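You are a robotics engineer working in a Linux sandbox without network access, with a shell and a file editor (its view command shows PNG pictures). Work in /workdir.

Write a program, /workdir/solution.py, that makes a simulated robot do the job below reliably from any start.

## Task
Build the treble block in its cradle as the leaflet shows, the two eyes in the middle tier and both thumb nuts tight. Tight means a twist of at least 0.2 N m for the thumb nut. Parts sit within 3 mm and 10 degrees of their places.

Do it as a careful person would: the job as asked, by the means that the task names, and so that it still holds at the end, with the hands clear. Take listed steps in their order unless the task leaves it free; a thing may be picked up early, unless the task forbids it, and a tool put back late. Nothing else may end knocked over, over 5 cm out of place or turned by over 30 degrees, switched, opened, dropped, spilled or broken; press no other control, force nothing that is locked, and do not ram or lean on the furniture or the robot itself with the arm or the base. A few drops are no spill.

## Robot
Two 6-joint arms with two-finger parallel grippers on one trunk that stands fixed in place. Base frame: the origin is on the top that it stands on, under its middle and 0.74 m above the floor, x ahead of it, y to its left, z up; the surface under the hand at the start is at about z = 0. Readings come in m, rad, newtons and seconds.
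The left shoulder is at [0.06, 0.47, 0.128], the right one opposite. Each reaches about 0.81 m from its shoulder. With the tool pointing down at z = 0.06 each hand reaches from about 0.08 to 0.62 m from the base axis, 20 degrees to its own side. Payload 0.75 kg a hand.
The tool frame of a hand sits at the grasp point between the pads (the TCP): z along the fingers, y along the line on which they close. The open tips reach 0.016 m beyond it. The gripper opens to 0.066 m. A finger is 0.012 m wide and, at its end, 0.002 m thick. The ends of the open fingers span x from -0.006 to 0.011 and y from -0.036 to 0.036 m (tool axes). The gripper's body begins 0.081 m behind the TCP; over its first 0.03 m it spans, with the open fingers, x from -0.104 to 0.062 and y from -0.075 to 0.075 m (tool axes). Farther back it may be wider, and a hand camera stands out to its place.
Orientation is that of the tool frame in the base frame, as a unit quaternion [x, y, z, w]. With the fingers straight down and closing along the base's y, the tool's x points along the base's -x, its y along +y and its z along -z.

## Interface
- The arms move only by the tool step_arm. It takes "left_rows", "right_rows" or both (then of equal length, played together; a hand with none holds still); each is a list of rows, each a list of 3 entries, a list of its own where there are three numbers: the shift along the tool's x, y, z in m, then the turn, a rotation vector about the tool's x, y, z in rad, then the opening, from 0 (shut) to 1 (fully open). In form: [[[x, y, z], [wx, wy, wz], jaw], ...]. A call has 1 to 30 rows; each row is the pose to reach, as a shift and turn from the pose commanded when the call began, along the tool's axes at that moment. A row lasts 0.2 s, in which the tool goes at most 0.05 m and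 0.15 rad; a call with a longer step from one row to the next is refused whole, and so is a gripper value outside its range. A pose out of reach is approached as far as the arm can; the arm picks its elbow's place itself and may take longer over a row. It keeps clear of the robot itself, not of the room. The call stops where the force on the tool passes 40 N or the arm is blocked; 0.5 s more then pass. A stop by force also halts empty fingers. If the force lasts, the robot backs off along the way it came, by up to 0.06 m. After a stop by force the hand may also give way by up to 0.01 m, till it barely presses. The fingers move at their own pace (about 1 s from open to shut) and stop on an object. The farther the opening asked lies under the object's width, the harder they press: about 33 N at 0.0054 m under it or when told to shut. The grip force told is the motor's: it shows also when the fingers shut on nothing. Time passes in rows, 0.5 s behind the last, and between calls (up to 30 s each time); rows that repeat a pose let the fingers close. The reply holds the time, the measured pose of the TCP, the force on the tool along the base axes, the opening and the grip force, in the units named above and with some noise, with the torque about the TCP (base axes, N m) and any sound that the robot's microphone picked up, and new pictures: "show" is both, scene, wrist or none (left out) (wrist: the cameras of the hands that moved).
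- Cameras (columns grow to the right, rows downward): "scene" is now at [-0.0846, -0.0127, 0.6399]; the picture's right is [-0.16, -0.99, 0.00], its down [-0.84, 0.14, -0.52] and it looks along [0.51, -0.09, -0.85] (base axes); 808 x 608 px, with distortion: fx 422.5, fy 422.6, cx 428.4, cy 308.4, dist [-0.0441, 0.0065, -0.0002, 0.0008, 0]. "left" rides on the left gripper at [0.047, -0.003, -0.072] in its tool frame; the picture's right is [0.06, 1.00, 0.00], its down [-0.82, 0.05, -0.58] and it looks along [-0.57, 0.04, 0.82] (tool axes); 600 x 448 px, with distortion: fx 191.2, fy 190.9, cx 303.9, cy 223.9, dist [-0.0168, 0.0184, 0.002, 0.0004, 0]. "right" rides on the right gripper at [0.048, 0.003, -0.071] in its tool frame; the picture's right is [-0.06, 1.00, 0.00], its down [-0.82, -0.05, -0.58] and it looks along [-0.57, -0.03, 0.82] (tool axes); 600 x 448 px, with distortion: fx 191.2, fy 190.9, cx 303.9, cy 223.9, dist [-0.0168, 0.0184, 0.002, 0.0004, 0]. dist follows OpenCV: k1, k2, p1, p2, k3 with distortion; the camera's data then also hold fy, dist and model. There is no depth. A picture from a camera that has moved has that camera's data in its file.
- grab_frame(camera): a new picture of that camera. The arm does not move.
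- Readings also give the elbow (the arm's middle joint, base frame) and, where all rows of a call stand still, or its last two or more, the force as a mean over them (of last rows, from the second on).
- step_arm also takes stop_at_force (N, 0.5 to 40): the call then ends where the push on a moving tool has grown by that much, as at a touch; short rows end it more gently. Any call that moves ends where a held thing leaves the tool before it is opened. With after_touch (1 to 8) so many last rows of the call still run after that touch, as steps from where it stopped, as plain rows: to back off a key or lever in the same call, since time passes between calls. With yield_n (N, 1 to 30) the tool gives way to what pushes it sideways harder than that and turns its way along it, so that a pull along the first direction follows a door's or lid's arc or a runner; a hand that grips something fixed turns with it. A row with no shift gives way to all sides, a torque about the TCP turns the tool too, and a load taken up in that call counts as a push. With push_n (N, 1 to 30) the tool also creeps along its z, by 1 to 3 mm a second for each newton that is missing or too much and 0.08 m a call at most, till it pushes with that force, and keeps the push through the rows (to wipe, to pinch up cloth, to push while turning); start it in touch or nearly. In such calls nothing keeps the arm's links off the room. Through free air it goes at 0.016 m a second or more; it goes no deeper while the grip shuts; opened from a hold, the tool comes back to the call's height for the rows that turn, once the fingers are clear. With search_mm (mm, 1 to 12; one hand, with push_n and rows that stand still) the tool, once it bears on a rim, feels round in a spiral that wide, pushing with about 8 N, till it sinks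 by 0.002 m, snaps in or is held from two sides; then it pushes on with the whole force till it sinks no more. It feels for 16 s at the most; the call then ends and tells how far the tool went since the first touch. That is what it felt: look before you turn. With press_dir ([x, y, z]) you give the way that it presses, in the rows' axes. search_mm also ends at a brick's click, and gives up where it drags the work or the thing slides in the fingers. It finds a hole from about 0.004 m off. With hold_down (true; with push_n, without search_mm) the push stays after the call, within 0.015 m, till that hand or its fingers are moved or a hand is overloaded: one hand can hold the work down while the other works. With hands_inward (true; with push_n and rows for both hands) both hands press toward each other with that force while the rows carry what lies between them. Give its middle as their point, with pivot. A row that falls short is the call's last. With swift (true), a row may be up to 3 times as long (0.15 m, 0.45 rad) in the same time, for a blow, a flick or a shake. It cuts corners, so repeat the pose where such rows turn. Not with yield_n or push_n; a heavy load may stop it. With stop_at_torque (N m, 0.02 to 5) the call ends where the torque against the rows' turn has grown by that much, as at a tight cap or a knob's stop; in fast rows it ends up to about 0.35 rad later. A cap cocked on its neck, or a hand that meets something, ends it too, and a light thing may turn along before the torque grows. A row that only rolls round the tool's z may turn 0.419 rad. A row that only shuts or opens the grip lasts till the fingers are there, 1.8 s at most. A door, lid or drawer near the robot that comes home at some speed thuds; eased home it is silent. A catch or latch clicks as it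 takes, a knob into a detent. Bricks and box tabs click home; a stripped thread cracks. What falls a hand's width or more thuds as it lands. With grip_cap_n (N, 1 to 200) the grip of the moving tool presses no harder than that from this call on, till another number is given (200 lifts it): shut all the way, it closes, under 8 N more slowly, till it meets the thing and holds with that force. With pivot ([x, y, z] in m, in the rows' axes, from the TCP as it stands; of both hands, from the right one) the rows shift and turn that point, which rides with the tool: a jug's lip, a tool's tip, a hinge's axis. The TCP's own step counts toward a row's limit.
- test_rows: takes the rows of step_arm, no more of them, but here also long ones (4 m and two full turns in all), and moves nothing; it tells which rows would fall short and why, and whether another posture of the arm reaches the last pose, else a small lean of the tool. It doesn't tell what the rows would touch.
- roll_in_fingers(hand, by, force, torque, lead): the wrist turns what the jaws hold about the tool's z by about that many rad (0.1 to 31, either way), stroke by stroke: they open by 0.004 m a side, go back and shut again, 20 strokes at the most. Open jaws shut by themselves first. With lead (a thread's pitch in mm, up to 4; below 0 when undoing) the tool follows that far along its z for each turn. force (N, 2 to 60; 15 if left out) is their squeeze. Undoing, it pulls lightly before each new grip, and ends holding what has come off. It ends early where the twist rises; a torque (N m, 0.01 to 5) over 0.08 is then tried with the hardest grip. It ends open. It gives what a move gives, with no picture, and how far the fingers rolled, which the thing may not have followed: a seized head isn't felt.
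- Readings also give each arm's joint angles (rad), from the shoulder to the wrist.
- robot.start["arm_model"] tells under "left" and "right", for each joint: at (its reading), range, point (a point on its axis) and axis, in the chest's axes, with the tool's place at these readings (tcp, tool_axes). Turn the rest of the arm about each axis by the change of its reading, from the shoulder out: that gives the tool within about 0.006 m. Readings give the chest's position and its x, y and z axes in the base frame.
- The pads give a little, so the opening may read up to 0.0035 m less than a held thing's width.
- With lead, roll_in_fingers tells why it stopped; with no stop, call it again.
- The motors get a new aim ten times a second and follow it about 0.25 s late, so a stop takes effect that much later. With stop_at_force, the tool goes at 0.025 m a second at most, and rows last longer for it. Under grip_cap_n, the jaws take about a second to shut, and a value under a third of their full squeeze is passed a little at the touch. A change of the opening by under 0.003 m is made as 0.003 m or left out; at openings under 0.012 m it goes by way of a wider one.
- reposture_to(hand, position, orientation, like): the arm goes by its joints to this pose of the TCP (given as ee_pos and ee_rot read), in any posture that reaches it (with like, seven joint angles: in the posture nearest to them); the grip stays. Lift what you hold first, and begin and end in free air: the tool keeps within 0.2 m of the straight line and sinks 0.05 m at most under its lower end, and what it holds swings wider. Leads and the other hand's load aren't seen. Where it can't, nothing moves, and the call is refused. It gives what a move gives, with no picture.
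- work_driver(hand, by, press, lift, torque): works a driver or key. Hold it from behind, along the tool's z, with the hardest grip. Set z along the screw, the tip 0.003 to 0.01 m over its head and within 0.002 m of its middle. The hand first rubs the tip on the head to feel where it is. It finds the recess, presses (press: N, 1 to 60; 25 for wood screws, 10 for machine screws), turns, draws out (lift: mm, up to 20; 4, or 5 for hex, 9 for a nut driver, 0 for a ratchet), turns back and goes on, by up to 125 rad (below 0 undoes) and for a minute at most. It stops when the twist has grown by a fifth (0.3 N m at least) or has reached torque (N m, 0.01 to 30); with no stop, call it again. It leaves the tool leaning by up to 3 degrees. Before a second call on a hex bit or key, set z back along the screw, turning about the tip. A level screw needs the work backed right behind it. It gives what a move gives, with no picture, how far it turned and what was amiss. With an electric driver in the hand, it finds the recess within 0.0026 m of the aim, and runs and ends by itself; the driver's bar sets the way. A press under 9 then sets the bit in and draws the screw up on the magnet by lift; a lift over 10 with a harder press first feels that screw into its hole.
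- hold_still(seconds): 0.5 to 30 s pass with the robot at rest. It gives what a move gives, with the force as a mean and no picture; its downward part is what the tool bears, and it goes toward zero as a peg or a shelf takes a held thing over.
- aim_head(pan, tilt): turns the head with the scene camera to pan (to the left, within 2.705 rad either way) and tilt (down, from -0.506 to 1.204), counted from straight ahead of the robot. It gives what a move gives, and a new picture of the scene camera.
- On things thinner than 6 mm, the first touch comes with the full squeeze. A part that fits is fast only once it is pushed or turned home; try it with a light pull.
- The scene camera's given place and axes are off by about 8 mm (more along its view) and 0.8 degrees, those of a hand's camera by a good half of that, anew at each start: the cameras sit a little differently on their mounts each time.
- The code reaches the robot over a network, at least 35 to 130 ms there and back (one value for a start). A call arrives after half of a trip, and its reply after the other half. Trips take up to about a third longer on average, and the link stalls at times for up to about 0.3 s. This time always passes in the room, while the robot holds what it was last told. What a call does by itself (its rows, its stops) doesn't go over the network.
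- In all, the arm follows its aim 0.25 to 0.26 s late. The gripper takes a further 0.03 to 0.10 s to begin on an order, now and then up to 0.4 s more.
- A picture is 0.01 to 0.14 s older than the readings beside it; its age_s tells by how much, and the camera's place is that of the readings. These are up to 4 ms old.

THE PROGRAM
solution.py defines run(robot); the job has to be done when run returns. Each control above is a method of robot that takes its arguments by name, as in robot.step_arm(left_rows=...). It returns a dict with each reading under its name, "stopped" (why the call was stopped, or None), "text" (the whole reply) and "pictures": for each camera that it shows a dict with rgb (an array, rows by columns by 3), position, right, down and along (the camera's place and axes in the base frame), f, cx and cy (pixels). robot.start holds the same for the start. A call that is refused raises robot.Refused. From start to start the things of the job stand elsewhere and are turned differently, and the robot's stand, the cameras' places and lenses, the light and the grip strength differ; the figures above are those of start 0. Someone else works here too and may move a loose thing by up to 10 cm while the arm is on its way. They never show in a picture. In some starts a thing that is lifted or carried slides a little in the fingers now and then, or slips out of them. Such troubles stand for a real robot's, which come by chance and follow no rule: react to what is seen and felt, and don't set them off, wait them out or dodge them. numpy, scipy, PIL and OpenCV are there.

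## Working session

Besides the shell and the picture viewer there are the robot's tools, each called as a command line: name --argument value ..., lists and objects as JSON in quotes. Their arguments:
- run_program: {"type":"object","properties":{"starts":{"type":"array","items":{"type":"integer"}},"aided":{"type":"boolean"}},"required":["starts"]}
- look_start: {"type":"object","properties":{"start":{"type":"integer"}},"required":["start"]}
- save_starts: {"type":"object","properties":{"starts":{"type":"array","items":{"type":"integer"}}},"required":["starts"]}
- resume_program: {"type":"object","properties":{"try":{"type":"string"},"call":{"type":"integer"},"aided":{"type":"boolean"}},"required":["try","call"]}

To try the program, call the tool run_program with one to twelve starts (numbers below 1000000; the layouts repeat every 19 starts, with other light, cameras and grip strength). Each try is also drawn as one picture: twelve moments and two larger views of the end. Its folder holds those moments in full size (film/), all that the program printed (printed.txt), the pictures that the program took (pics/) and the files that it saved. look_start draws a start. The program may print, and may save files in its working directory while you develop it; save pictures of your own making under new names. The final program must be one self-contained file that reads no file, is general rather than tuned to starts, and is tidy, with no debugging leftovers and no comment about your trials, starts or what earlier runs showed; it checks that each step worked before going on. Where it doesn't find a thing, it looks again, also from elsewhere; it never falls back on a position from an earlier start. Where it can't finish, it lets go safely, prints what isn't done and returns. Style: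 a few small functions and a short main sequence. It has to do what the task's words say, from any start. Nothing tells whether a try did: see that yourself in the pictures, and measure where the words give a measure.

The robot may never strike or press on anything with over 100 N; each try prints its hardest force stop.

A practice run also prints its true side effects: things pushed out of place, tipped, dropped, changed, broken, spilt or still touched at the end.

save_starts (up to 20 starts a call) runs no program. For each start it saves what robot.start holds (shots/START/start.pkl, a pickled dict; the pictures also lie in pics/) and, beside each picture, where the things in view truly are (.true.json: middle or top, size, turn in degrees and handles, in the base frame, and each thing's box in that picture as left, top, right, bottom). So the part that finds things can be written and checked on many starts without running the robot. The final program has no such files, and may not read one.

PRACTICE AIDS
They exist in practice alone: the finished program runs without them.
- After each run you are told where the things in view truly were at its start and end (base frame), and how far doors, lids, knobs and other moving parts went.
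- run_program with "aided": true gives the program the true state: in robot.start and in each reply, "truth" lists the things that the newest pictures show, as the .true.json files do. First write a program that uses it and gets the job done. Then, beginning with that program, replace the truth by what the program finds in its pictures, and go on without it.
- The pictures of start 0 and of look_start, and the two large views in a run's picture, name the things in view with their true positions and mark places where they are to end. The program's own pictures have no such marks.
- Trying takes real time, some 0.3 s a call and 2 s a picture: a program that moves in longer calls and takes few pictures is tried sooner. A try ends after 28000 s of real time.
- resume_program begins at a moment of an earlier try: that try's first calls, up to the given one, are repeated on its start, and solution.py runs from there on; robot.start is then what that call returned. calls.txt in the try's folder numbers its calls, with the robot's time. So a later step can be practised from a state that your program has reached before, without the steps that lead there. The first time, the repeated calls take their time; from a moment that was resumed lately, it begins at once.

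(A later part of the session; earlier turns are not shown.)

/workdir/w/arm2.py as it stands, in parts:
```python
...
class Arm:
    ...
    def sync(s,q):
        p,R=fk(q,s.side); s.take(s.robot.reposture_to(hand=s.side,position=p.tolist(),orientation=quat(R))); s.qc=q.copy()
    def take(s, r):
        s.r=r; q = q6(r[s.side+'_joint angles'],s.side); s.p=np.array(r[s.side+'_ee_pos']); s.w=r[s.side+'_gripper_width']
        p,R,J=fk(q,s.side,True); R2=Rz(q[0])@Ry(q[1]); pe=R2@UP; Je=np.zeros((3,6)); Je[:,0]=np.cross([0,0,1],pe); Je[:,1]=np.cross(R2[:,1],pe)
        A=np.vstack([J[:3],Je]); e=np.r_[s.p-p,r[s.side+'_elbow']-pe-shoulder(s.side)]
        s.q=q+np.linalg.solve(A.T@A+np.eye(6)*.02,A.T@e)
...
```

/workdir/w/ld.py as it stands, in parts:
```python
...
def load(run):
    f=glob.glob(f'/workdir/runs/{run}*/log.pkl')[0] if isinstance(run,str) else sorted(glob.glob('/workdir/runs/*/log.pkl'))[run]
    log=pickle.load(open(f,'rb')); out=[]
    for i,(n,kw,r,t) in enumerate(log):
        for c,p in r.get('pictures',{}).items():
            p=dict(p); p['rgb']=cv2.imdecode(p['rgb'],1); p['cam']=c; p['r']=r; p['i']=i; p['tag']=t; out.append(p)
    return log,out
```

```bash
mkdir -p /workdir/s; cd /workdir
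cat > s/a_geo.py <<'E'
"""Builds the treble block in its cradle with two soft, roughly calibrated arms.

The head camera finds the parts. A sweep of the hand cameras then calibrates the arms, and every later
picture refines the arm, the parts and the grip in one filter. Lengths are in m; the shapes are in mm.
"""
import cv2
import numpy as np
from scipy.spatial.transform import Rotation

MM = 1e-3
UP = np.array([0, 0, 1.0])
SIDES = {"left": 1, "right": -1}


class Trouble(Exception):
    """A step has not worked."""


# ---------------------------------------------------------------- poses

def pose(R=np.eye(3), p=(0, 0, 0)):
    T = np.eye(4)
    T[:3, :3], T[:3, 3] = R, p
    return T


def turn(axis, angle):
    i, j = (axis + 1) % 3, (axis + 2) % 3
    R = np.eye(3)
    R[i, i] = R[j, j] = np.cos(angle)
    R[j, i] = np.sin(angle)
    R[i, j] = -R[j, i]
    return R


def flat(x=0, y=0, yaw=0, z=0):
    return pose(turn(2, yaw), (x, y, z))


def shifted(T, by):
    return pose(T[:3, :3], T[:3, 3] + by)


def inv(T):
    return pose(T[:3, :3].T, -T[:3, :3].T @ T[:3, 3])


def apply(T, points):
    return points @ T[:3, :3].T + T[:3, 3]


def twist(x):
    return pose(Rotation.from_rotvec(x[3:]).as_matrix(), x[:3])


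def untwist(T):
    return np.r_[T[:3, 3], Rotation.from_matrix(T[:3, :3]).as_rotvec()]


def adjoint(T):
    R = T[:3, :3]
    return np.block([[R, np.cross(T[:3, 3], R.T).T], [np.zeros((3, 3)), R]])


def yaw_of(T):
    return np.arctan2(T[1, 0], T[0, 0])


def upright(T, z=0):
    return flat(T[0, 3], T[1, 3], yaw_of(T), z)


def gap(A, B):
    return np.hypot(*(A[:2, 3] - B[:2, 3]))


# ---------------------------------------------------------------- arm kinematics

UPPER_ARM, FOREARM, HAND = np.array([0.05955, 0, 0.3]), 0.3, 0.1997
LOWEST = np.array([-2.9, -1.7, 0.45, -2.9, 0.25, -2.95])
HIGHEST = np.array([2.9, 1.15, 2.9, 2.9, 2.14, 2.95])
FLANGE = turn(1, np.pi / 2)
DOWN = np.diag([-1.0, 1, -1])


def shoulder(side):
    return np.array([0.06, 0.47 * SIDES[side], 0.128])


def chain(q, side):
    """The tool's pose, and the axis of each joint with a point on it."""
    R0 = turn(2, q[0])
    R1 = R0 @ turn(1, q[1])
    R2 = R1 @ turn(1, q[2] - np.pi / 2)
    R3 = R2 @ turn(0, q[3])
    R5 = R3 @ turn(1, q[4]) @ turn(0, q[5])
    root = shoulder(side)
    elbow = root + R1 @ UPPER_ARM
    wrist = elbow + R2[:, 0] * FOREARM
    axes = np.array([UP, R0[:, 1], R0[:, 1], R2[:, 0], R3[:, 1], R5[:, 0]])
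    return pose(R5 @ FLANGE, wrist + R5[:, 0] * HAND), axes, np.array([root, root, elbow, wrist, wrist, wrist])


def forward(q, side):
    return chain(q, side)[0]


def inverse(T, side):
    """Joint angles for a tool pose, elbow up. Out of reach, the arm comes out fully stretched."""
    wrist = T[:3, 3] - T[:3, 2] * HAND - shoulder(side)
    upper, kink = np.linalg.norm(UPPER_ARM), np.arctan2(UPPER_ARM[0], UPPER_ARM[2])
    bend = np.arccos(np.clip((wrist @ wrist - upper ** 2 - FOREARM ** 2) / (2 * upper * FOREARM), -1, 1))
    q0 = np.arctan2(wrist[1], wrist[0])
    q1 = np.arctan2(np.hypot(*wrist[:2]), wrist[2]) - kink
    q1 -= np.arctan2(FOREARM * np.sin(bend), upper + FOREARM * np.cos(bend))
    M = (turn(2, q0) @ turn(1, q1 + bend + kink - np.pi / 2)).T @ T[:3, :3] @ FLANGE.T
    return np.array([q0, q1, bend + kink, np.arctan2(M[1, 0], -M[2, 0]),
                     np.arccos(np.clip(M[0, 0], -1, 1)), np.arctan2(M[0, 1], M[0, 2])])


def room_to_limits(q):
    return min((q - LOWEST).min(), (HIGHEST - q).min())


def weight_torques(q, side):
    """What the arm's own weight asks of each joint, N m."""
    T, axes, at = chain(q, side)
    links = ((1, 0.8, 0.25 * at[1] + 0.75 * at[2]), (2, 0.33, 0.65 * at[2] + 0.35 * at[3]),
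             (3, 0.41, 0.16 * at[2] + 0.84 * at[3]), (5, 0.715, apply(T, np.array([-0.008, 0, -0.1]))))
    torques = np.zeros(6)
    for joint, mass, middle in links:
        arm = middle - at[:joint + 1]
        torques[:joint + 1] += 9.81 * mass * (arm[:, 0] * axes[:joint + 1, 1] - arm[:, 1] * axes[:joint + 1, 0])
    return torques

E
cat > s/b_shapes.py <<'E'

# ---------------------------------------------------------------- shapes

def oval(a, b, power=2.0, x=0, y=0, span=np.pi, n=48):
    angle = np.linspace(-span, span, n, endpoint=span < np.pi)
    c, s = np.cos(angle), np.sin(angle)
    r = (abs(c) ** power + abs(s) ** power) ** (-1 / power)
    return np.c_[x + a * r * c, y + b * r * s]


def circle(r, x=0, y=0):
    return oval(r, r, 2, x, y)


def box(a, b, x=0):
    return np.array([[x + a, b], [x - a, b], [x - a, -b], [x + a, -b]], float)


def oval_end(a, b, power, cut):
    return oval(a, b, power, span=np.arctan2((1 - (cut / a) ** power) ** (1 / power), cut / a), n=33)


class Prism:
    """An outline with holes, drawn up from z0 to z1, with points and tangents along its rims."""

    def __init__(self, loops, z0, z1, top, side=None, walls=None, foot=True):
        self.loops = [np.array(loop) * MM for loop in loops]
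        self.z0, self.z1, self.top, self.side, self.walls = z0 * MM, z1 * MM, top, side, walls
        self.middle = (self.loops[0].min(0) + self.loops[0].max(0)) / 2
        self.radius = np.linalg.norm(self.loops[0] - self.middle, axis=1).max()
        rims = [self.rim(loop, self.z1) for loop in self.loops]
        self.rims = np.vstack(rims + [self.rim(self.loops[0], self.z0 + 0.6 * MM)] * foot)
        self.corner = self.middle - self.radius - 0.3 * MM
        solid = np.zeros((int(2 * self.radius / 1e-4) + 8,) * 2, np.uint8)
        cv2.fillPoly(solid, [np.round((loop - self.corner) / 1e-4).astype(np.int32) for loop in self.loops], 1)
        self.solid = cv2.erode(solid, np.ones((5, 5))) > 0

    @staticmethod
    def rim(loop, z):
        step = np.roll(loop, -1, 0) - loop
        length = np.linalg.norm(step, axis=1)
        run = np.r_[0, np.cumsum(length)]
        n = int(run[-1] / (1.5 * MM))
        at = (np.arange(n) + 0.5) * run[-1] / n
        i = np.searchsorted(run, at) - 1
        along = step[i] / length[i, None]
        return np.c_[loop[i] + (at - run[i])[:, None] * along, np.full(n, z), along, np.zeros(n)]

    def edges(self, eye):
        """Rows of point and tangent, with the upright edges as they show from the eye."""
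        if not self.walls:
            return self.rims
        corners = self.loops[0]
        if self.walls == "round":
            d = eye[:2] - self.middle
            angle = np.arctan2(d[1], d[0]) + np.array([1, -1]) * np.arccos(min(1, self.radius / np.hypot(*d)))
            corners = self.middle + self.radius * np.c_[np.cos(angle), np.sin(angle)]
        z = np.arange(self.z0 + MM, self.z1, 1.5 * MM)
        lines = np.c_[np.repeat(corners, len(z), 0), np.tile(z, len(corners)), np.tile(UP, (len(z) * len(corners), 1))]
        return np.vstack([self.rims, lines])

    def hides(self, points, eye):
        """Whether the prism lies between each point and the eye."""
        ray, off = eye - points + 1e-9, points[:, :2] - self.middle
        through = (np.array([[self.z0 + 1e-4], [self.z1 - 1e-4]]) - points[:, 2]) / ray[:, 2]
        square = (ray[:, :2] ** 2).sum(1)
        nearest = -(off * ray[:, :2]).sum(1) / square
        half = np.sqrt(np.maximum(nearest ** 2 - ((off ** 2).sum(1) - self.radius ** 2) / square, 0))
        enter = np.maximum(np.maximum(through.min(0), nearest - half), 0)
        leave = np.minimum(np.minimum(through.max(0), nearest + half), 1)
        hidden = leave > enter
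        t = enter[hidden, None] + (leave - enter)[hidden, None] * np.linspace(0.04, 0.96, 9)
        cell = (points[hidden, None, :2] + t[..., None] * ray[hidden, None, :2] - self.corner) / 1e-4 + 0.5
        hidden[hidden] = self.solid[cell[..., 1].astype(int), cell[..., 0].astype(int)].any(1)
        return hidden


BOLT = 46
BOARD, CHEEK_TOP, POST_TOP, STUD_TOP = 12 * MM, 12 * MM, 96 * MM, 109 * MM


def make_shapes():
    plate = oval(63, 29, 2.78, n=96)
    holes = [box(5, 5, BOLT), box(5, 5, -BOLT), circle(6.5)]
    spacer = [oval_end(62, 28.9, 2.78, 34.5) - [BOLT, 0], box(5.1, 5.1)]
    eye = Prism(spacer, 0, 16.6, "steel", "mirror")
    jaw = np.vstack([oval_end(63.8, 29.8, 2.78, 30), [[30, 36], [80, 36], [80, -36], [30, -36]]])
    return {
        "cradle": [Prism([box(90, 55)], 0, 11.5, "board", "board")]
        + [Prism([jaw * s], 12, 18, "blue") for s in (1, -1)]
        + [Prism([circle(3.7, x, y)], 12, 12.3, None, foot=False) for x in (75.1, -75.1) for y in (44.1, -44.1)],
        "bolted cheek": [Prism([plate], 0, 11.1, "oak", "oak"), Prism([circle(6)], 12, 94.4, "post", "post", "round")]
        + [Prism([box(4.5, 4.5, x)], 12, 94, "post", "post", "flat") for x in (BOLT, -BOLT)]
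        + [Prism([circle(3, x)], 94, 106.8, None, None, "round", False) for x in (BOLT, -BOLT)],
        "partition": [Prism([plate] + holes, 0, 9.3, "oak", "oak")],
        "strapped cheek": [Prism([plate], 0, 9.9, "oak", "oak"),
                           Prism([oval(55.5, 10.6, 7.5, n=96)] + holes, 10, 13.9, "steel", foot=False)],
        "wooden spacer": [Prism(spacer, 0, 16.6, "red", "red")],
        "small eye": [Prism([circle(12.5, 28), circle(6.5, 28)], 3, 12.5, "steel", foot=False), eye],
        "large eye": [Prism([circle(20.1, 35), circle(13.3, 35)], 3, 12.7, "steel", foot=False), eye],
        "bush": [Prism([circle(9.7), circle(6.8)], 0, 16, "bronze", "bronze", "round")],
        "sheave": [Prism([circle(25.85), circle(10.75)], 0, 15.5, "dark", "dark")],
        "nut": [Prism([circle(12.6), circle(3.3)], 0, 13.85, "brass", "brass", "round")],
    }


SHAPES = make_shapes()
LOOKS_ALIKE = {"cradle": 2, "bolted cheek": 2, "partition": 2, "strapped cheek": 2, "wooden spacer": 1,
               "small eye": 1, "large eye": 1, "bush": 24, "sheave": 24, "nut": 24}  # times in a full turn
FINGER = ((16, -3.5, 8.5, 2), (0, -8, 13, 8), (-20, -14, 19, 17), (-40, -21, 26, 23), (-55, -26, 30, 24),
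          (-81, -19, 24, 24))  # sections: z, x from, x to, thickness
HAND_BOXES = (((-19, -75, -108), (25, 75, -81)), ((24, -10, -90), (65, 10, -67)), ((-50, -22, -140), (25, 22, -85)),
              ((-104, -26, -140), (-50, 26, -92)), ((-30, -30, -230), (30, 30, -140)))


def hand_cloud():
    """Points on the fingers when shut, the way each moves as they open, and points on the rest of the hand."""
    sections, fingers, body = np.array(FINGER[::-1], float), [], []
    for z in np.r_[16:-20:-3, -20:-82:-5]:
        x0, x1, thick = (np.interp(z, sections[:, 0], sections[:, k]) for k in (1, 2, 3))
        ring = box((x1 - x0) / 2, thick / 2, (x0 + x1) / 2) + [0, thick / 2]
        for a, b in zip(ring, np.roll(ring, 1, 0)):
            fingers += [[*p, z] for p in np.linspace(a, b, int(np.hypot(*(b - a)) / 5) + 1, endpoint=False)]
    for (low, high), step in zip(HAND_BOXES, (5, 5, 8, 8, 15)):
        grid = np.stack(np.meshgrid(*[np.linspace(a, b, (b - a) // step + 2) for a, b in zip(low, high)]), -1)
        body.append(grid[(np.isclose(grid, low) | np.isclose(grid, high)).any(-1)])
    fingers, body = np.array(fingers), np.vstack(body)
    points = np.vstack([fingers, fingers * [1, -1, 1], body]) * MM
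    return points, np.outer(np.repeat([0.5, -0.5, 0], [len(fingers), len(fingers), len(body)]), [0, 1, 0])


HAND_POINTS, HAND_SPREAD = hand_cloud()

E
cat > s/c_view.py <<'E'

# ---------------------------------------------------------------- pictures

class View:
    """A picture with its lens; free marks what the robot does not hide."""

    def __init__(self, picture):
        self.rgb = picture["rgb"].astype(np.float32)
        self.focal, self.centre = np.array([picture["f"], picture["fy"]]), np.array([picture["cx"], picture["cy"]])
        self.lens = picture["dist"]
        axes = np.c_[picture["right"], picture["down"], picture["along"]]
        self.told = pose(Rotation.from_matrix(axes).as_matrix(), picture["position"])
        self.free = np.ones(self.rgb.shape[:2], np.uint8)
        self.grain = None

    def pixels(self, points):
        x, y = (np.clip(points[..., k] / np.maximum(points[..., 2], 1e-4), -2.5, 2.5) for k in (0, 1))
        k1, k2, p1, p2, k3 = self.lens
        r = x * x + y * y
        bulge = 1 + r * (k1 + r * (k2 + r * k3))
        bent = [x * bulge + 2 * p1 * x * y + p2 * (r + 2 * x * x), y * bulge + p1 * (r + 2 * y * y) + 2 * p2 * x * y]
        return np.stack(bent, -1) * self.focal + self.centre

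    def shows(self, points):
        uv = self.pixels(points)
        inside = (points[..., 2] > 0.02) & ((uv > 3) & (uv < np.array(self.free.shape[::-1]) - 4)).all(-1)
        inside[inside] = self.free[uv[inside][:, 1].astype(int), uv[inside][:, 0].astype(int)] > 0
        return inside

    def cover(self, points, margin):
        """Marks the hull of these points as hidden."""
        hull = cv2.convexHull(self.pixels(points).astype(np.int32))
        cv2.fillConvexPoly(self.free, hull, 0)
        cv2.polylines(self.free, [hull], True, 0, 2 * margin)

    def across(self, points, tangents):
        """For edge points: pixel, normal, and how the pixel moves along the normal as the point moves."""
        uv = self.pixels(points)
        slope = np.stack([self.pixels(points + 1e-5 * e) - uv for e in np.eye(3)], -1) / 1e-5
        along = np.einsum("nij,nj->ni", slope, tangents) + 1e-9
        normal = along[:, ::-1] * [-1, 1] / np.linalg.norm(along, axis=1)[:, None]
        return uv, normal, np.einsum("ni,nij->nj", normal, slope), np.linalg.norm(along, axis=1) * 1.5 * MM

    def nearest_edge(self, uv, normal, reach):
        """How far along each normal the picture has an edge, and how clear that is."""
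        steps = np.arange(-reach - 1, reach + 1.01, 0.5)
        line, aside = uv[:, None] + steps[:, None] * normal[:, None], (normal[:, ::-1] * [1, -1])[:, None]
        profile = sum(cv2.remap(self.rgb, (line + k * aside).astype(np.float32), None, cv2.INTER_CUBIC,
                                borderMode=cv2.BORDER_REPLICATE) for k in (-0.8, 0, 0.8)) / 3
        rise = np.linalg.norm(profile[:, 2:] - profile[:, :-2], axis=2)
        steps, mid = steps[2:-2], rise[:, 1:-1]
        score = ((mid >= rise[:, :-2]) & (mid > rise[:, 2:])) * mid / (mid + 25) * np.exp(-0.85 * (steps / reach) ** 2)
        rows, best = np.arange(len(uv)), score.argmax(1)
        a, b, c = (rise[rows, best + k] for k in range(3))
        found = score[rows, best] > 0
        return steps[best] + found * 0.25 * (a - c) / np.minimum(a - 2 * b + c, -1e-6), found * b * b / (b * b + 225)

    def best_shift(self, uv, normal, reach):
        """The shift of these edge points that lays them best on edges of their own direction, and its score."""
        if self.grain is None:
            soft = cv2.GaussianBlur(self.rgb, (0, 0), 0.8)
            gx, gy = cv2.Sobel(soft, -1, 1, 0) / 8, cv2.Sobel(soft, -1, 0, 1) / 8
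            grain = np.dstack([(gx * gx - gy * gy).sum(2), 2 * (gx * gy).sum(2)])
            grain *= (self.free / ((gx * gx + gy * gy).sum(2) + 64))[..., None]
            self.grain = cv2.GaussianBlur(grain, (0, 0), 0.8)
        some = np.linspace(0, len(uv) - 1, min(200, len(uv))).astype(int)
        shifts = np.mgrid[-reach:reach + 1, -reach:reach + 1].reshape(2, -1).T
        grain = cv2.remap(self.grain, (uv[some] + shifts[:, None]).astype(np.float32), None, cv2.INTER_LINEAR)
        nx, ny = normal[some].T
        score = (grain[..., 0] * (nx * nx - ny * ny) + grain[..., 1] * 2 * nx * ny).mean(1)
        return shifts[score.argmax()], score.max()


def visible_edges(view, kind, T, others=()):
    """The edges of a thing at T in the camera's frame that neither it nor the others (kind, pose) hide."""
    eye = inv(T)[:3, 3]
    edges = np.vstack([prism.edges(eye) for prism in SHAPES[kind]])
    edges = edges[view.shows(apply(T, edges[:, :3]))]
    for other, at in [(kind, T), *others]:
        back = inv(at)
        for prism in SHAPES[other]:
            edges = edges[~prism.hides(apply(back @ T, edges[:, :3]), back[:3, 3])]
    return edges


def edge_evidence(view, edges, T, reach):
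    """Normal equations for a small motion of the thing in its own frame, and the share of edges that fit."""
    uv, normal, slope, length = view.across(apply(T, edges[:, :3]), edges[:, 3:] @ T[:3, :3].T)
    miss, clear = view.nearest_edge(uv, normal, reach)
    slope = slope @ T[:3, :3]
    rows = np.c_[slope, np.cross(edges[:, :3], slope)]
    weight = clear * np.minimum(1, length / 2) / (1 + (miss * 3 / reach) ** 2)
    return rows.T @ (rows * weight[:, None]), rows.T @ (weight * miss), np.mean((abs(miss) < 0.8) & (clear > 0.15))


def spot_evidence(view, T, point, uv, sigma):
    """Normal equations for a point of the thing that shows at pixel uv."""
    at = apply(T, point)
    slope = np.stack([view.pixels(at + 1e-5 * e) - view.pixels(at) for e in T[:3, :3].T], -1) / 1e-5
    rows = np.c_[slope, np.cross(point, slope)] / sigma
    return rows.T @ rows, rows.T @ (uv - view.pixels(at)) / sigma


# ---------------------------------------------------------------- finding things by colour and outline

CELL = 1.5 * MM
TABLE = np.array([[0.0, -0.63], [0.72, 0.63]])
SIGHT_LEVEL = 8 * MM
# Mean and spread of log red/green, log blue/green and log brightness, each counted from the table's.
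MATERIALS = {"table": ((0.01, 0, -0.05), (0.05, 0.035, 0.2)), "oak": ((0.5, -0.41, -0.15), (0.07, 0.09, 0.28)),
             "board": ((0.38, -0.19, 0), (0.05, 0.05, 0.2)), "blue": ((0.15, 0.14, -0.2), (0.05, 0.05, 0.25)),
             "red": ((0.57, -0.14, -0.5), (0.13, 0.08, 0.38)), "dark": ((0.29, 0.015, -0.78), (0.07, 0.04, 0.28)),
             "steel": ((0.22, 0.04, -0.02), (0.055, 0.04, 0.32)), "mirror": ((0.06, 0.02, -0.5), (0.09, 0.04, 0.22)),
             "bronze": ((0.3, -0.3, -0.7), (0.13, 0.1, 0.33)), "brass": ((0.38, -0.5, -0.45), (0.12, 0.14, 0.3)),
             "post": ((0.17, -0.06, -0.56), (0.11, 0.07, 0.2))}


class TableMap:
    """A picture redrawn as if from straight above, with how well each cell suits each material (-1 to 1)."""

    def __init__(self, view, camera):
        self.eye = camera[:3, 3]
        x, y = np.meshgrid(*[np.arange(a, b, CELL) for a, b in TABLE.T])
        points = apply(inv(camera), np.dstack([x, y, np.full(x.shape, SIGHT_LEVEL)]))
        near = np.hypot(x - self.eye[0], y - self.eye[1]) < 1.7 * self.eye[2]
        self.seen = view.shows(points) & near & (np.hypot(x - 0.06, abs(y) - 0.47) > 0.1) & (np.hypot(x, y) > 0.06)
        log = np.log(cv2.remap(view.rgb, view.pixels(points).astype(np.float32), None, cv2.INTER_LINEAR) + 8)
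        bare = self.seen & (log[..., 1] - log[..., 0] > 0.12)
        log -= np.median(log[bare], 0) if bare.any() else 0
        self.colour = np.dstack([log[..., 0] - log[..., 1], log[..., 2] - log[..., 1], log.mean(2)])
        colours = self.colour[self.seen]
        far = {name: (((colours - mean) / spread) ** 2).sum(1) for name, (mean, spread) in MATERIALS.items()}
        least = np.minimum(np.min(list(far.values()), 0), 12)
        self.suits = {name: np.zeros(x.shape, np.float32) for name in far}
        for name in far:
            self.suits[name][self.seen] = 2 * np.exp((least - far[name]) / 6) - 1
        self.stuff = self.seen & (self.suits["table"] < 0)

    def cells(self, points):
        """Where points in the room show on the map."""
        drop = (self.eye[2] - SIGHT_LEVEL) / np.maximum(self.eye[2] - points[:, 2:], 0.02)
        return (self.eye[:2] + (points[:, :2] - self.eye[:2]) * drop - TABLE[0]) / CELL

    def stencil(self, kind, T):
        """A mask for each material of the thing, the cell of their corner, and the whole outline."""
        def cells(loop, z):
            return self.cells(apply(T, np.c_[loop, np.full(len(loop), z)]))
        faces = []
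        for prism in SHAPES[kind]:
            top = [cells(loop, prism.z1) for loop in prism.loops]
            if prism.side:
                both = np.vstack([top[0], cells(prism.loops[0], prism.z0)]).astype(np.float32)
                faces.append((prism.side, cv2.convexHull(both)[:, 0]))
            faces += [(prism.top, top[0])] + [(None, hole) for hole in top[1:]]
        corner = np.floor(np.vstack([face for _, face in faces]).min(0)).astype(int)
        size = np.ceil(np.vstack([face for _, face in faces]).max(0)).astype(int) - corner + 1
        names, label = [None, *MATERIALS], np.full(size[::-1], -1, np.int16)
        for name, face in faces:
            cv2.fillPoly(label, [np.round((face - corner) * 16).astype(np.int32)], names.index(name), shift=4)
        used = {name for name, _ in faces if name}
        return {name: (label == names.index(name)).astype(np.float32) for name in used}, corner, label >= 0

    @staticmethod
    def window(image, corner, shape):
        rows, columns = (np.arange(corner[1 - k], corner[1 - k] + shape[k]) for k in (0, 1))
        return image.take(rows, 0, mode="clip").take(columns, 1, mode="clip")

    def match(self, kind, T, reach):
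        """The best place for a thing within reach cells of T: summed score, mean score and pose."""
        masks, corner, outline = self.stencil(kind, T)
        shape = np.array(outline.shape) + 2 * reach[::-1]
        score = sum(cv2.matchTemplate(self.window(self.suits[name], corner - reach, shape), mask, cv2.TM_CCORR)
                    for name, mask in masks.items())
        _, best, _, at = cv2.minMaxLoc(score)
        return best, best / sum(mask.sum() for mask in masks.values()), shifted(T, np.r_[(at - reach) * CELL, 0])

    def best_fit(self, kind, middle, reach):
        alike = LOOKS_ALIKE[kind]
        yaws = np.arange(0, 2 * np.pi / alike, np.radians(15))
        best = max((self.match(kind, flat(*middle, yaw), reach) for yaw in yaws), key=lambda fit: fit[0])
        for step in np.radians([6, 3]):
            turns = (-step, 0, step) if alike < 3 else (0,)
            best = max((self.match(kind, best[2] @ flat(yaw=t), np.array([4, 4])) for t in turns), key=lambda f: f[0])
        return best

    def strike(self, kind, T):
        """Takes a thing off the map. Returns the share of bare table in what shows around it."""
        _, corner, outline = self.stencil(kind, T)
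        wide, snug = (cv2.dilate(np.pad(outline, 6).astype(np.uint8), np.ones((n, n))) > 0 for n in (13, 3))
        ring = self.window(self.suits["table"], corner - 6, wide.shape)[wide & ~snug]
        rows, columns = np.nonzero(snug)
        cells = (np.clip(rows + corner[1] - 6, 0, len(self.seen) - 1),
                 np.clip(columns + corner[0] - 6, 0, self.seen.shape[1] - 1))
        self.stuff[cells] = False
        for name in MATERIALS:
            self.suits[name][cells] = 0 if name == "table" else -0.3
        return (ring > 0).sum() / max(1, (ring != 0).sum())

    def things(self, kinds):
        """Kind, pose and score of whatever lies on the table and has not been struck off."""
        found = []
        solid = cv2.morphologyEx(self.stuff.astype(np.uint8), cv2.MORPH_OPEN, np.ones((3, 3)))
        count, labels = cv2.connectedComponents(cv2.dilate(solid, np.ones((3, 3))))
        for patch in (labels == n for n in range(1, count)):
            while True:
                fits = []
                for kind in kinds:
                    main = max(SHAPES[kind], key=lambda prism: prism.radius)
                    cells = np.argwhere(patch & (self.suits[main.top] > 0.3))[:, ::-1]
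                    if len(cells) > 0.25 * cv2.contourArea((main.loops[0] / CELL).astype(np.float32)):
                        middle = TABLE[0] + (cells.min(0) + cells.max(0)) / 2 * CELL
                        fits.append((*self.best_fit(kind, middle, np.ptp(cells, axis=0) // 2 + 8), kind))
                fits = [fit for fit in fits if fit[1] > 0.42]
                if not fits:
                    break
                _, score, T, kind = max(fits, key=lambda fit: fit[0] * fit[1] ** 0.5)
                if self.strike(kind, T) > 0.3:
                    found.append((kind, T, score))
        return found

E
cat > w/dev.py <<'E'
import sys,glob,pickle,json,time; sys.path.insert(0,'/workdir/w')
from plot import *
def _src(upto='z'): return ''.join(open(f).read() for f in sorted(glob.glob('/workdir/s/[a-z]_*.py')) if f.split('/')[-1][0]<=upto)
exec(compile(_src(),'src','exec')); open('/workdir/w/src','w').write(_src())
np.set_printoptions(precision=3, suppress=True, linewidth=170)
NAME={'block partition':'partition','block sheave':'sheave','sheave bush':'bush','large eye spacer':'large eye','small eye spacer':'small eye','thumb nut':'nut'}
OFF={'wooden spacer':1,'large eye':20.5,'small eye':13.5}
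def truth(tr): return [(NAME.get(t['name'],t['name']),flat(*t['centre'][:2],np.radians(t['yaw']),t['foot_top_z'][0])@flat(-OFF.get(NAME.get(t['name'],t['name']),0)*MM)) for t in tr]
def draw(v,bodies,scale=2,box=None,col=(255,0,255),gamma=1):
    x0,y0,x1,y1=box or (0,0,v.rgb.shape[1],v.rgb.shape[0])
    im=v.rgb[y0:y1,x0:x1,::-1].copy(); im[v.free[y0:y1,x0:x1]==0,0]+=25
    im=cv2.resize((np.clip(im/255,0,1)**gamma*255).astype(np.uint8),None,fx=scale,fy=scale,interpolation=cv2.INTER_CUBIC)
    for i,(k,T) in enumerate(bodies):
        e=visible_edges(v,k,T,bodies[:i]+bodies[i+1:])
        for u in (v.pixels(apply(T,e[:,:3]))-[x0,y0]+.5)*scale-.5: cv2.circle(im,tuple(np.round(u*8).astype(int)),5,col,-1,cv2.LINE_AA,3)
    return im
def loadlog(run): return pickle.load(open(glob.glob(f'/workdir/runs/{run}*/log.pkl')[0],'rb'))
def unpack(r):
    r=dict(r); r['pictures']={c:{**p,'rgb':cv2.imdecode(p['rgb'],1)} for c,p in r.get('pictures',{}).items()}; return r
E
cat > w/t13.py <<'E'
from dev import *
SC=pickle.load(open('w/scenecams.pkl','rb')); print(len(HAND_POINTS))
ims=[]
for k in range(19):
    s=pickle.load(open(f'shots/{k}/start.pkl','rb')); v=View(s['pictures']['scene']); cam=SC[k][0]
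    tr=json.load(open(f'shots/{k}/pics/000_scene.true.json')); tr=truth(tr if isinstance(tr,list) else tr['things'])
    for side in SIDES:
        q=np.array(s[side+'_joint angles'])[[0,1,3,4,5,6]]*([-1,1,1,-1,1,-1] if side=='left' else 1); T,ax,at=chain(q,side)
        v.cover(apply(inv(cam)@T,HAND_POINTS+HAND_SPREAD*.066),8)
        ball=np.vstack([np.eye(3),-np.eye(3)])*.055
        for a,b in ((at[0]*[1,1,0],at[0]),(at[0],at[2]),(at[2],at[3])): v.cover(apply(inv(cam),np.vstack([a+ball,b+ball])),6)
    t=time.time(); m=TableMap(v,cam); t1=time.time(); F=m.things(list(SHAPES)); t2=time.time(); out=[]
    used=set(); E=[]
    for kind,T in tr:
        if not v.shows(apply(inv(cam)@T,np.zeros((1,3))))[0]: continue
        c=[(gap(T,f[1]),i) for i,f in enumerate(F)]; d,i=min(c)
        if d>.012 or F[i][0]!=kind: out.append(('MISS',kind,T[:2,3],F[i][0] if d<.03 else None)); continue
        used.add(i); p=2*np.pi/LOOKS_ALIKE[kind]; E.append((d*1000,np.degrees(abs((yaw_of(T)-yaw_of(F[i][1])+p/2)%p-p/2))*(p>1),F[i][2]))
    E=np.array(E); print(k,'%.1f %.1f'%(t1-t,t2-t1),len(E),E.max(0)[:2].round(1),E.min(0)[2].round(2),out,[(f[0],f[1][:2,3].round(2).tolist(),round(float(f[2]),2)) for i,f in enumerate(F) if i not in used])
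    if k<4: ims.append(draw(v,[(f[0],inv(cam)@f[1]) for f in F],1))
cv2.imwrite('w/a.png',grid(ims,2))
E
python3 w/t13.py
```

```text
3210
0 0.3 3.6 14 [4.3 3. ] 0.53 [] [('small eye', [0.61, -0.16], 0.7), ('small eye', [0.61, -0.1], 0.53), ('small eye', [0.61, -0.23], 0.54), ('cradle', [0.39, -0.07], 0.75), ('wooden spacer', [0.74, 0.6], 0.89)]
1 0.2 2.2 13 [5.8 3. ] 0.52 [('MISS', 'strapped cheek', array([0.383, 0.341]), None)] [('nut', [0.23, -0.21], 0.48), ('cradle', [0.39, 0.13], 0.72), ('large eye', [0.6, 0.13], 0.79), ('small eye', [0.6, 0.08], 0.5)]
2 0.2 2.3 14 [4.1 3. ] 0.43 [] [('bush', [0.42, -0.63], 0.88), ('nut', [0.21, -0.4], 0.42), ('cradle', [0.39, 0.03], 0.75), ('large eye', [0.61, 0.1], 0.72), ('large eye', [0.61, 0.03], 0.7), ('small eye', [0.61, 0.16], 0.56)]
3 0.2 2.3 13 [3.4 4. ] 0.53 [('MISS', 'bolted cheek', array([0.55 , 0.389]), 'partition'), ('MISS', 'large eye', array([0.439, 0.193]), 'small eye')] [('nut', [0.2, -0.22], 0.52), ('bush', [0.4, -0.21], 0.48), ('cradle', [0.39, -0.02], 0.72), ('large eye', [0.61, 0.05], 0.71), ('large eye', [0.61, -0.03], 0.69), ('small eye', [0.44, 0.19], 0.82), ('partition', [0.55, 0.39], 0.63)]
4 0.2 4.5 15 [5.5 3. ] 0.56 [('MISS', 'strapped cheek', array([0.333, 0.367]), None)] [('bush', [0.46, -0.22], 0.52), ('cradle', [0.34, 0.08], 0.77), ('small eye', [0.55, 0.14], 0.84)]
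5 0.2 1.7 15 [4.1 5. ] 0.5 [('MISS', 'bolted cheek', array([0.51 , 0.134]), 'partition')] [('nut', [0.24, -0.3], 0.49), ('cradle', [0.39, -0.02], 0.76), ('large eye', [0.6, 0.05], 0.87), ('small eye', [0.6, -0.01], 0.87), ('partition', [0.52, 0.14], 0.6)]
6 0.2 1.8 14 [3.3 3. ] 0.5 [] [('cradle', [0.39, -0.07], 0.7), ('large eye', [0.57, -0.04], 0.84), ('small eye', [0.57, 0.01], 0.77)]
7 0.3 3.3 16 [5.5 7. ] 0.56 [] [('large eye', [0.6, 0.06], 0.81), ('large eye', [0.6, -0.02], 0.79), ('small eye', [0.6, 0.12], 0.72), ('small eye', [0.6, -0.11], 0.71), ('small eye', [0.6, -0.06], 0.5), ('cradle', [0.39, -0.02], 0.74), ('nut', [0.26, 0.05], 0.51)]
8 0.2 2.1 12 [6.3 3. ] 0.52 [] [('bush', [0.39, -0.63], 0.44), ('bush', [0.34, -0.63], 0.44), ('nut', [0.2, -0.18], 0.51), ('cradle', [0.39, 0.03], 0.76), ('large eye', [0.6, 0.08], 0.8), ('small eye', [0.6, 0.14], 0.64), ('small eye', [0.6, 0.19], 0.45)]
9 0.2 4.2 15 [6.1 6. ] 0.43 [] [('large eye', [0.55, -0.03], 0.81), ('small eye', [0.55, -0.12], 0.7), ('large eye', [0.55, -0.21], 0.5), ('small eye', [0.56, -0.07], 0.46), ('nut', [0.23, -0.26], 0.45), ('cradle', [0.34, -0.02], 0.76)]
10 0.2 5.0 16 [6.3 1. ] 0.46 [] [('wooden spacer', [0.64, -0.58], 0.76), ('wooden spacer', [0.57, -0.58], 0.75), ('bush', [0.42, -0.58], 0.8), ('large eye', [0.56, 0.08], 0.81), ('large eye', [0.56, 0.13], 0.76), ('large eye', [0.56, -0.01], 0.74), ('small eye', [0.56, -0.1], 0.61), ('large eye', [0.67, -0.13], 0.58), ('small eye', [0.56, -0.06], 0.46), ('cradle', [0.34, 0.08], 0.76)]
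11 0.2 2.9 16 [3.6 4. ] 0.47 [] [('nut', [0.24, -0.26], 0.45), ('nut', [0.46, -0.12], 0.43), ('cradle', [0.34, -0.02], 0.77), ('large eye', [0.56, 0.05], 0.86), ('small eye', [0.56, -0.01], 0.84), ('small eye', [0.56, 0.1], 0.76), ('small eye', [0.56, 0.17], 0.45)]
12 0.2 3.5 16 [5.7 4. ] 0.42 [] [('bush', [0.32, -0.63], 0.69), ('bush', [0.44, -0.63], 0.62), ('bush', [0.56, -0.63], 0.44), ('bush', [0.4, -0.63], 0.44), ('nut', [0.24, -0.37], 0.43), ('large eye', [0.51, 0.02], 0.74), ('large eye', [0.51, -0.07], 0.71), ('small eye', [0.51, -0.15], 0.61), ('bush', [0.39, -0.13], 0.48), ('cradle', [0.29, 0.03], 0.8), ('small eye', [0.51, 0.22], 0.42)]
13 0.2 2.1 15 [3.8 2. ] 0.54 [] [('large eye', [0.6, -0.06], 0.86), ('small eye', [0.6, -0.12], 0.67), ('small eye', [0.61, -0.17], 0.67), ('small eye', [0.61, -0.25], 0.57), ('cradle', [0.39, -0.07], 0.74), ('nut', [0.51, 0.19], 0.45)]
14 0.3 5.1 14 [4. 3.] 0.45 [('MISS', 'bolted cheek', array([0.251, 0.077]), 'partition'), ('MISS', 'strapped cheek', array([0.583, 0.149]), None)] [('large eye', [0.61, -0.07], 0.79), ('large eye', [0.61, -0.14], 0.79), ('small eye', [0.61, -0.23], 0.75), ('small eye', [0.61, -0.02], 0.69), ('small eye', [0.61, -0.32], 0.54), ('large eye', [0.61, 0.05], 0.46), ('small eye', [0.61, -0.18], 0.45), ('cradle', [0.39, -0.12], 0.74), ('partition', [0.25, 0.08], 0.7)]
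15 0.2 2.5 13 [3.4 3. ] 0.51 [] [('sheave', [0.04, -0.64], 0.57), ('bush', [0.36, -0.63], 0.75), ('bush', [0.56, -0.63], 0.61), ('bush', [0.29, -0.63], 0.62), ('bush', [0.49, -0.63], 0.54), ('bush', [0.64, -0.63], 0.44), ('bush', [0.39, -0.63], 0.43), ('nut', [0.54, -0.29], 0.46), ('small eye', [0.61, -0.07], 0.76), ('small eye', [0.6, 0.01], 0.72), ('small eye', [0.61, -0.15], 0.57), ('cradle', [0.39, 0.03], 0.72), ('small eye', [0.62, 0.34], 0.59)]
16 0.2 3.5 15 [ 7.1 10. ] 0.48 [('MISS', 'bush', array([ 0.622, -0.303]), None)] [('large eye', [0.6, 0.0], 0.76), ('large eye', [0.6, -0.08], 0.7), ('small eye', [0.6, 0.06], 0.69), ('small eye', [0.6, -0.16], 0.66), ('small eye', [0.6, -0.25], 0.55), ('cradle', [0.39, -0.07], 0.71), ('bush', [0.36, -0.18], 0.6)]
17 0.2 3.2 13 [4.2 4. ] 0.58 [('MISS', 'strapped cheek', array([0.537, 0.269]), None)] [('nut', [0.18, -0.41], 0.47), ('large eye', [0.56, -0.08], 0.8), ('large eye', [0.56, -0.16], 0.65), ('small eye', [0.56, -0.22], 0.51), ('small eye', [0.56, -0.04], 0.46), ('cradle', [0.34, -0.07], 0.76)]
18 0.2 1.8 14 [4.2 7. ] 0.47 [('MISS', 'bolted cheek', array([0.497, 0.125]), None)] [('large eye', [0.61, -0.09], 0.72), ('small eye', [0.61, -0.18], 0.62), ('cradle', [0.39, -0.07], 0.71)]
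```

```bash
cd /workdir
cat > w/t14.py <<'E'
from dev import *
SC=pickle.load(open('w/scenecams.pkl','rb')); S={}; ims=[]
for k in range(19):
    s=pickle.load(open(f'shots/{k}/start.pkl','rb')); v=View(s['pictures']['scene']); cam=SC[k][0]
    tr=json.load(open(f'shots/{k}/pics/000_scene.true.json')); tr=truth(tr if isinstance(tr,list) else tr['things'])
    m=TableMap(v,cam); F=[f[:2] for f in TableMap(v,cam).things(['nut','bush']) if f[0]=='nut' and min(gap(f[1],t[1]) for t in tr)>.02 and f[1][0,3]<.55 and abs(f[1][1,3])<.55]
    for kind,T in tr+F:
        masks,c,o=m.stencil(kind,T); col=m.window(m.colour,c,o.shape)
        for n,mk in masks.items(): S.setdefault((n,kind),[]).append(col[mk>0])
        if (k,kind) in((1,'strapped cheek'),(3,'bolted cheek'),(3,'large eye'),(4,'strapped cheek'),(14,'bolted cheek'),(2,'nut'),(5,'nut'),(2,'bush')):
            a=[np.clip(np.exp(m.window(m.colour,c-8,(130,110))@np.array([[-1/3,-1/3,2/3],[2/3,-1/3,-1/3],[1,1,1]]))*[140,155,120],0,255).astype(np.uint8)]
            for n in list(masks)[:2]*2:
                b=cv2.cvtColor(((m.window(m.suits[n],c-8,(130,110))+1)*127).astype(np.uint8),cv2.COLOR_GRAY2BGR); b[8:8+o.shape[0],8:8+o.shape[1],2]=(masks[n]*255)[:122,:102]; a.append(b)
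            ims.append(cv2.resize(np.hstack(a[:3]),None,fx=2,fy=2,interpolation=0)); print(k,kind,m.match(kind,T,np.array([2,2]))[:2])
for n in sorted(S):
    f=np.vstack(S[n]); p=np.percentile(f,[16,50,84],0); print(n,p[1].round(2),((p[2]-p[0])/2).round(2))
cv2.imwrite('w/a.png',grid(ims[:12],3))
E
python3 w/t14.py
```

```text
1 strapped cheek (1147.286376953125, np.float32(0.3680739))
2 bush (107.72058868408203, np.float32(0.7133814))
2 bush (127.12305450439453, np.float32(0.7751406))
2 bush (100.75531005859375, np.float32(0.6628639))
2 nut (146.816650390625, np.float32(0.42188692))
3 bolted cheek (3110.974609375, np.float32(0.5927924))
3 large eye (1003.4002685546875, np.float32(0.90723354))
4 strapped cheek (1270.157470703125, np.float32(0.41603586))
5 nut (157.54737854003906, np.float32(0.48327416))
14 bolted cheek (2201.738525390625, np.float32(0.58760035))
('brass', 'nut') [ 0.45 -0.43 -0.41] [0.16 0.19 0.24]
('bronze', 'bush') [ 0.25 -0.19 -0.55] [0.15 0.14 0.33]
('dark', 'sheave') [ 0.3   0.01 -0.69] [0.09 0.02 0.16]
('mirror', 'large eye') [ 0.05  0.03 -0.53] [0.08 0.03 0.18]
('mirror', 'small eye') [ 0.05  0.03 -0.51] [0.1  0.03 0.21]
('oak', 'bolted cheek') [ 0.52 -0.41 -0.15] [0.07 0.1  0.14]
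('oak', 'partition') [ 0.51 -0.42 -0.05] [0.07 0.09 0.11]
('oak', 'strapped cheek') [ 0.49 -0.36 -0.06] [0.07 0.1  0.14]
('post', 'bolted cheek') [ 0.25 -0.07 -0.49] [0.18 0.14 0.2 ]
('red', 'wooden spacer') [ 0.59 -0.16 -0.52] [0.2  0.08 0.23]
('steel', 'large eye') [ 0.22  0.04 -0.17] [0.05 0.03 0.17]
('steel', 'small eye') [ 0.23  0.04 -0.15] [0.05 0.03 0.18]
('steel', 'strapped cheek') [ 0.31 -0.01 -0.22] [0.07 0.09 0.15]
```

View /workdir/w/a.png

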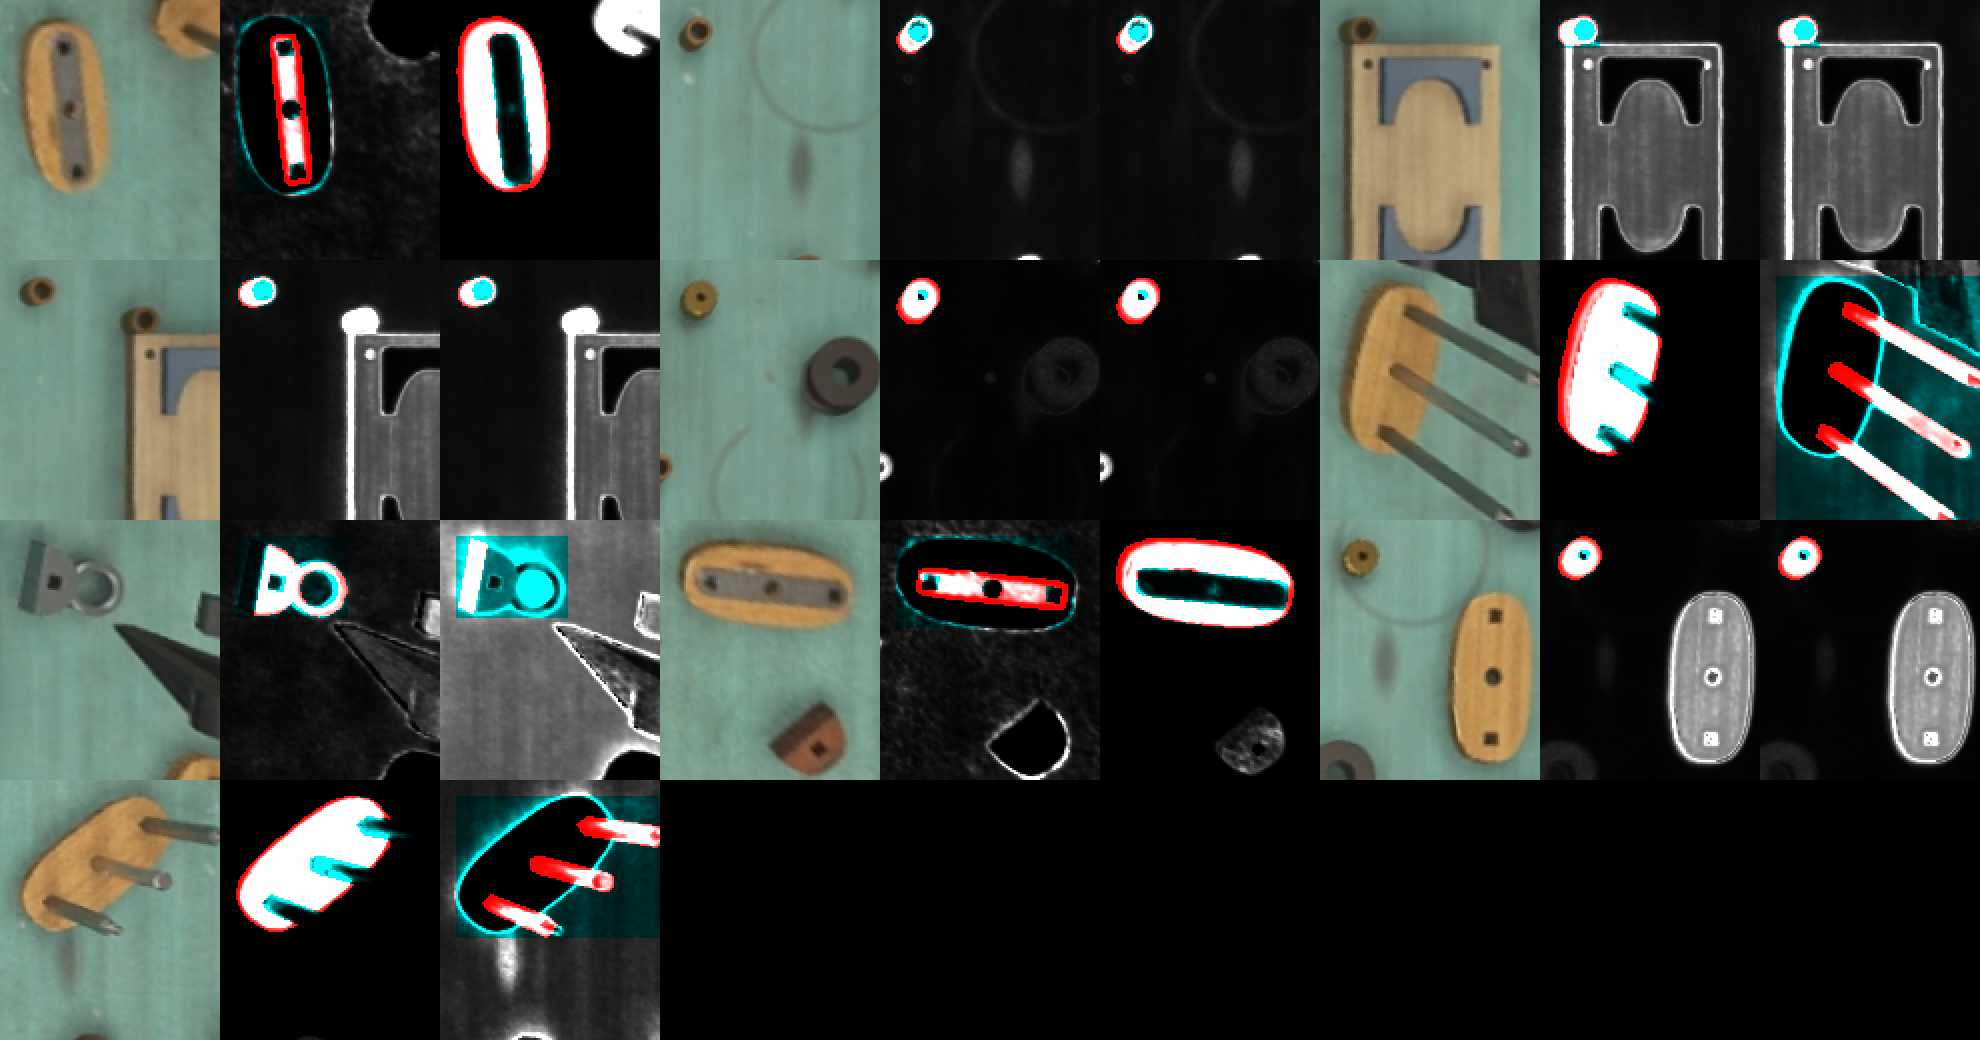

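```bash
cd /workdir; cat > w/t15.py <<'E'
from dev import *
log=loadlog('007'); r=[unpack(l[2]) for l in log if 'scene' in l[2].get('pictures',{})][1]; p=r['pictures']['scene']; v=View(p)
im=cv2.resize(p['rgb'][:300,200:650,::-1],None,fx=3,fy=3,interpolation=cv2.INTER_CUBIC)
for x in np.arange(.5,.85,.05):
  for z in (0,.1,.2,.3):
    u=(v.pixels(apply(inv(v.told),np.array([[x,-.2,z]])))[0]-[200,0])*3; cv2.circle(im,tuple(u.astype(int)),2,(0,0,255),-1)
cv2.imwrite('w/a.png',np.hstack([im,cv2.resize(p['rgb'][...,::-1],(1196,900))]))
print(v.told,v.focal,v.centre)
m=TableMap(v,v.told); print(m.colour[390:400,410:420].mean((0,1)),[m.colour[400:430,k].mean(0).round(2) for k in range(392,412,2)])
E
python3 w/t15.py
```

```text
[[-0.    -0.842  0.539 -0.085]
 [-1.     0.    -0.    -0.   ]
 [ 0.    -0.539 -0.842  0.646]
 [ 0.     0.     0.     1.   ]] [461.7 461.9] [428.4 308.4]
[ 0.211  0.043 -0.467] [array([ 0.29, -0.02,  0.1 ], dtype=float32), array([ 0.29, -0.02,  0.1 ], dtype=float32), array([ 0.28, -0.01,  0.03], dtype=float32), array([ 0.28, -0.02, -0.01], dtype=float32), array([ 0.3 , -0.02, -0.03], dtype=float32), array([ 0.31, -0.03, -0.06], dtype=float32), array([ 0.32, -0.05, -0.15], dtype=float32), array([ 0.32, -0.05, -0.13], dtype=float32), array([ 0.31, -0.04, -0.1 ], dtype=float32), array([ 0.31, -0.03, -0.08], dtype=float32)]
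```

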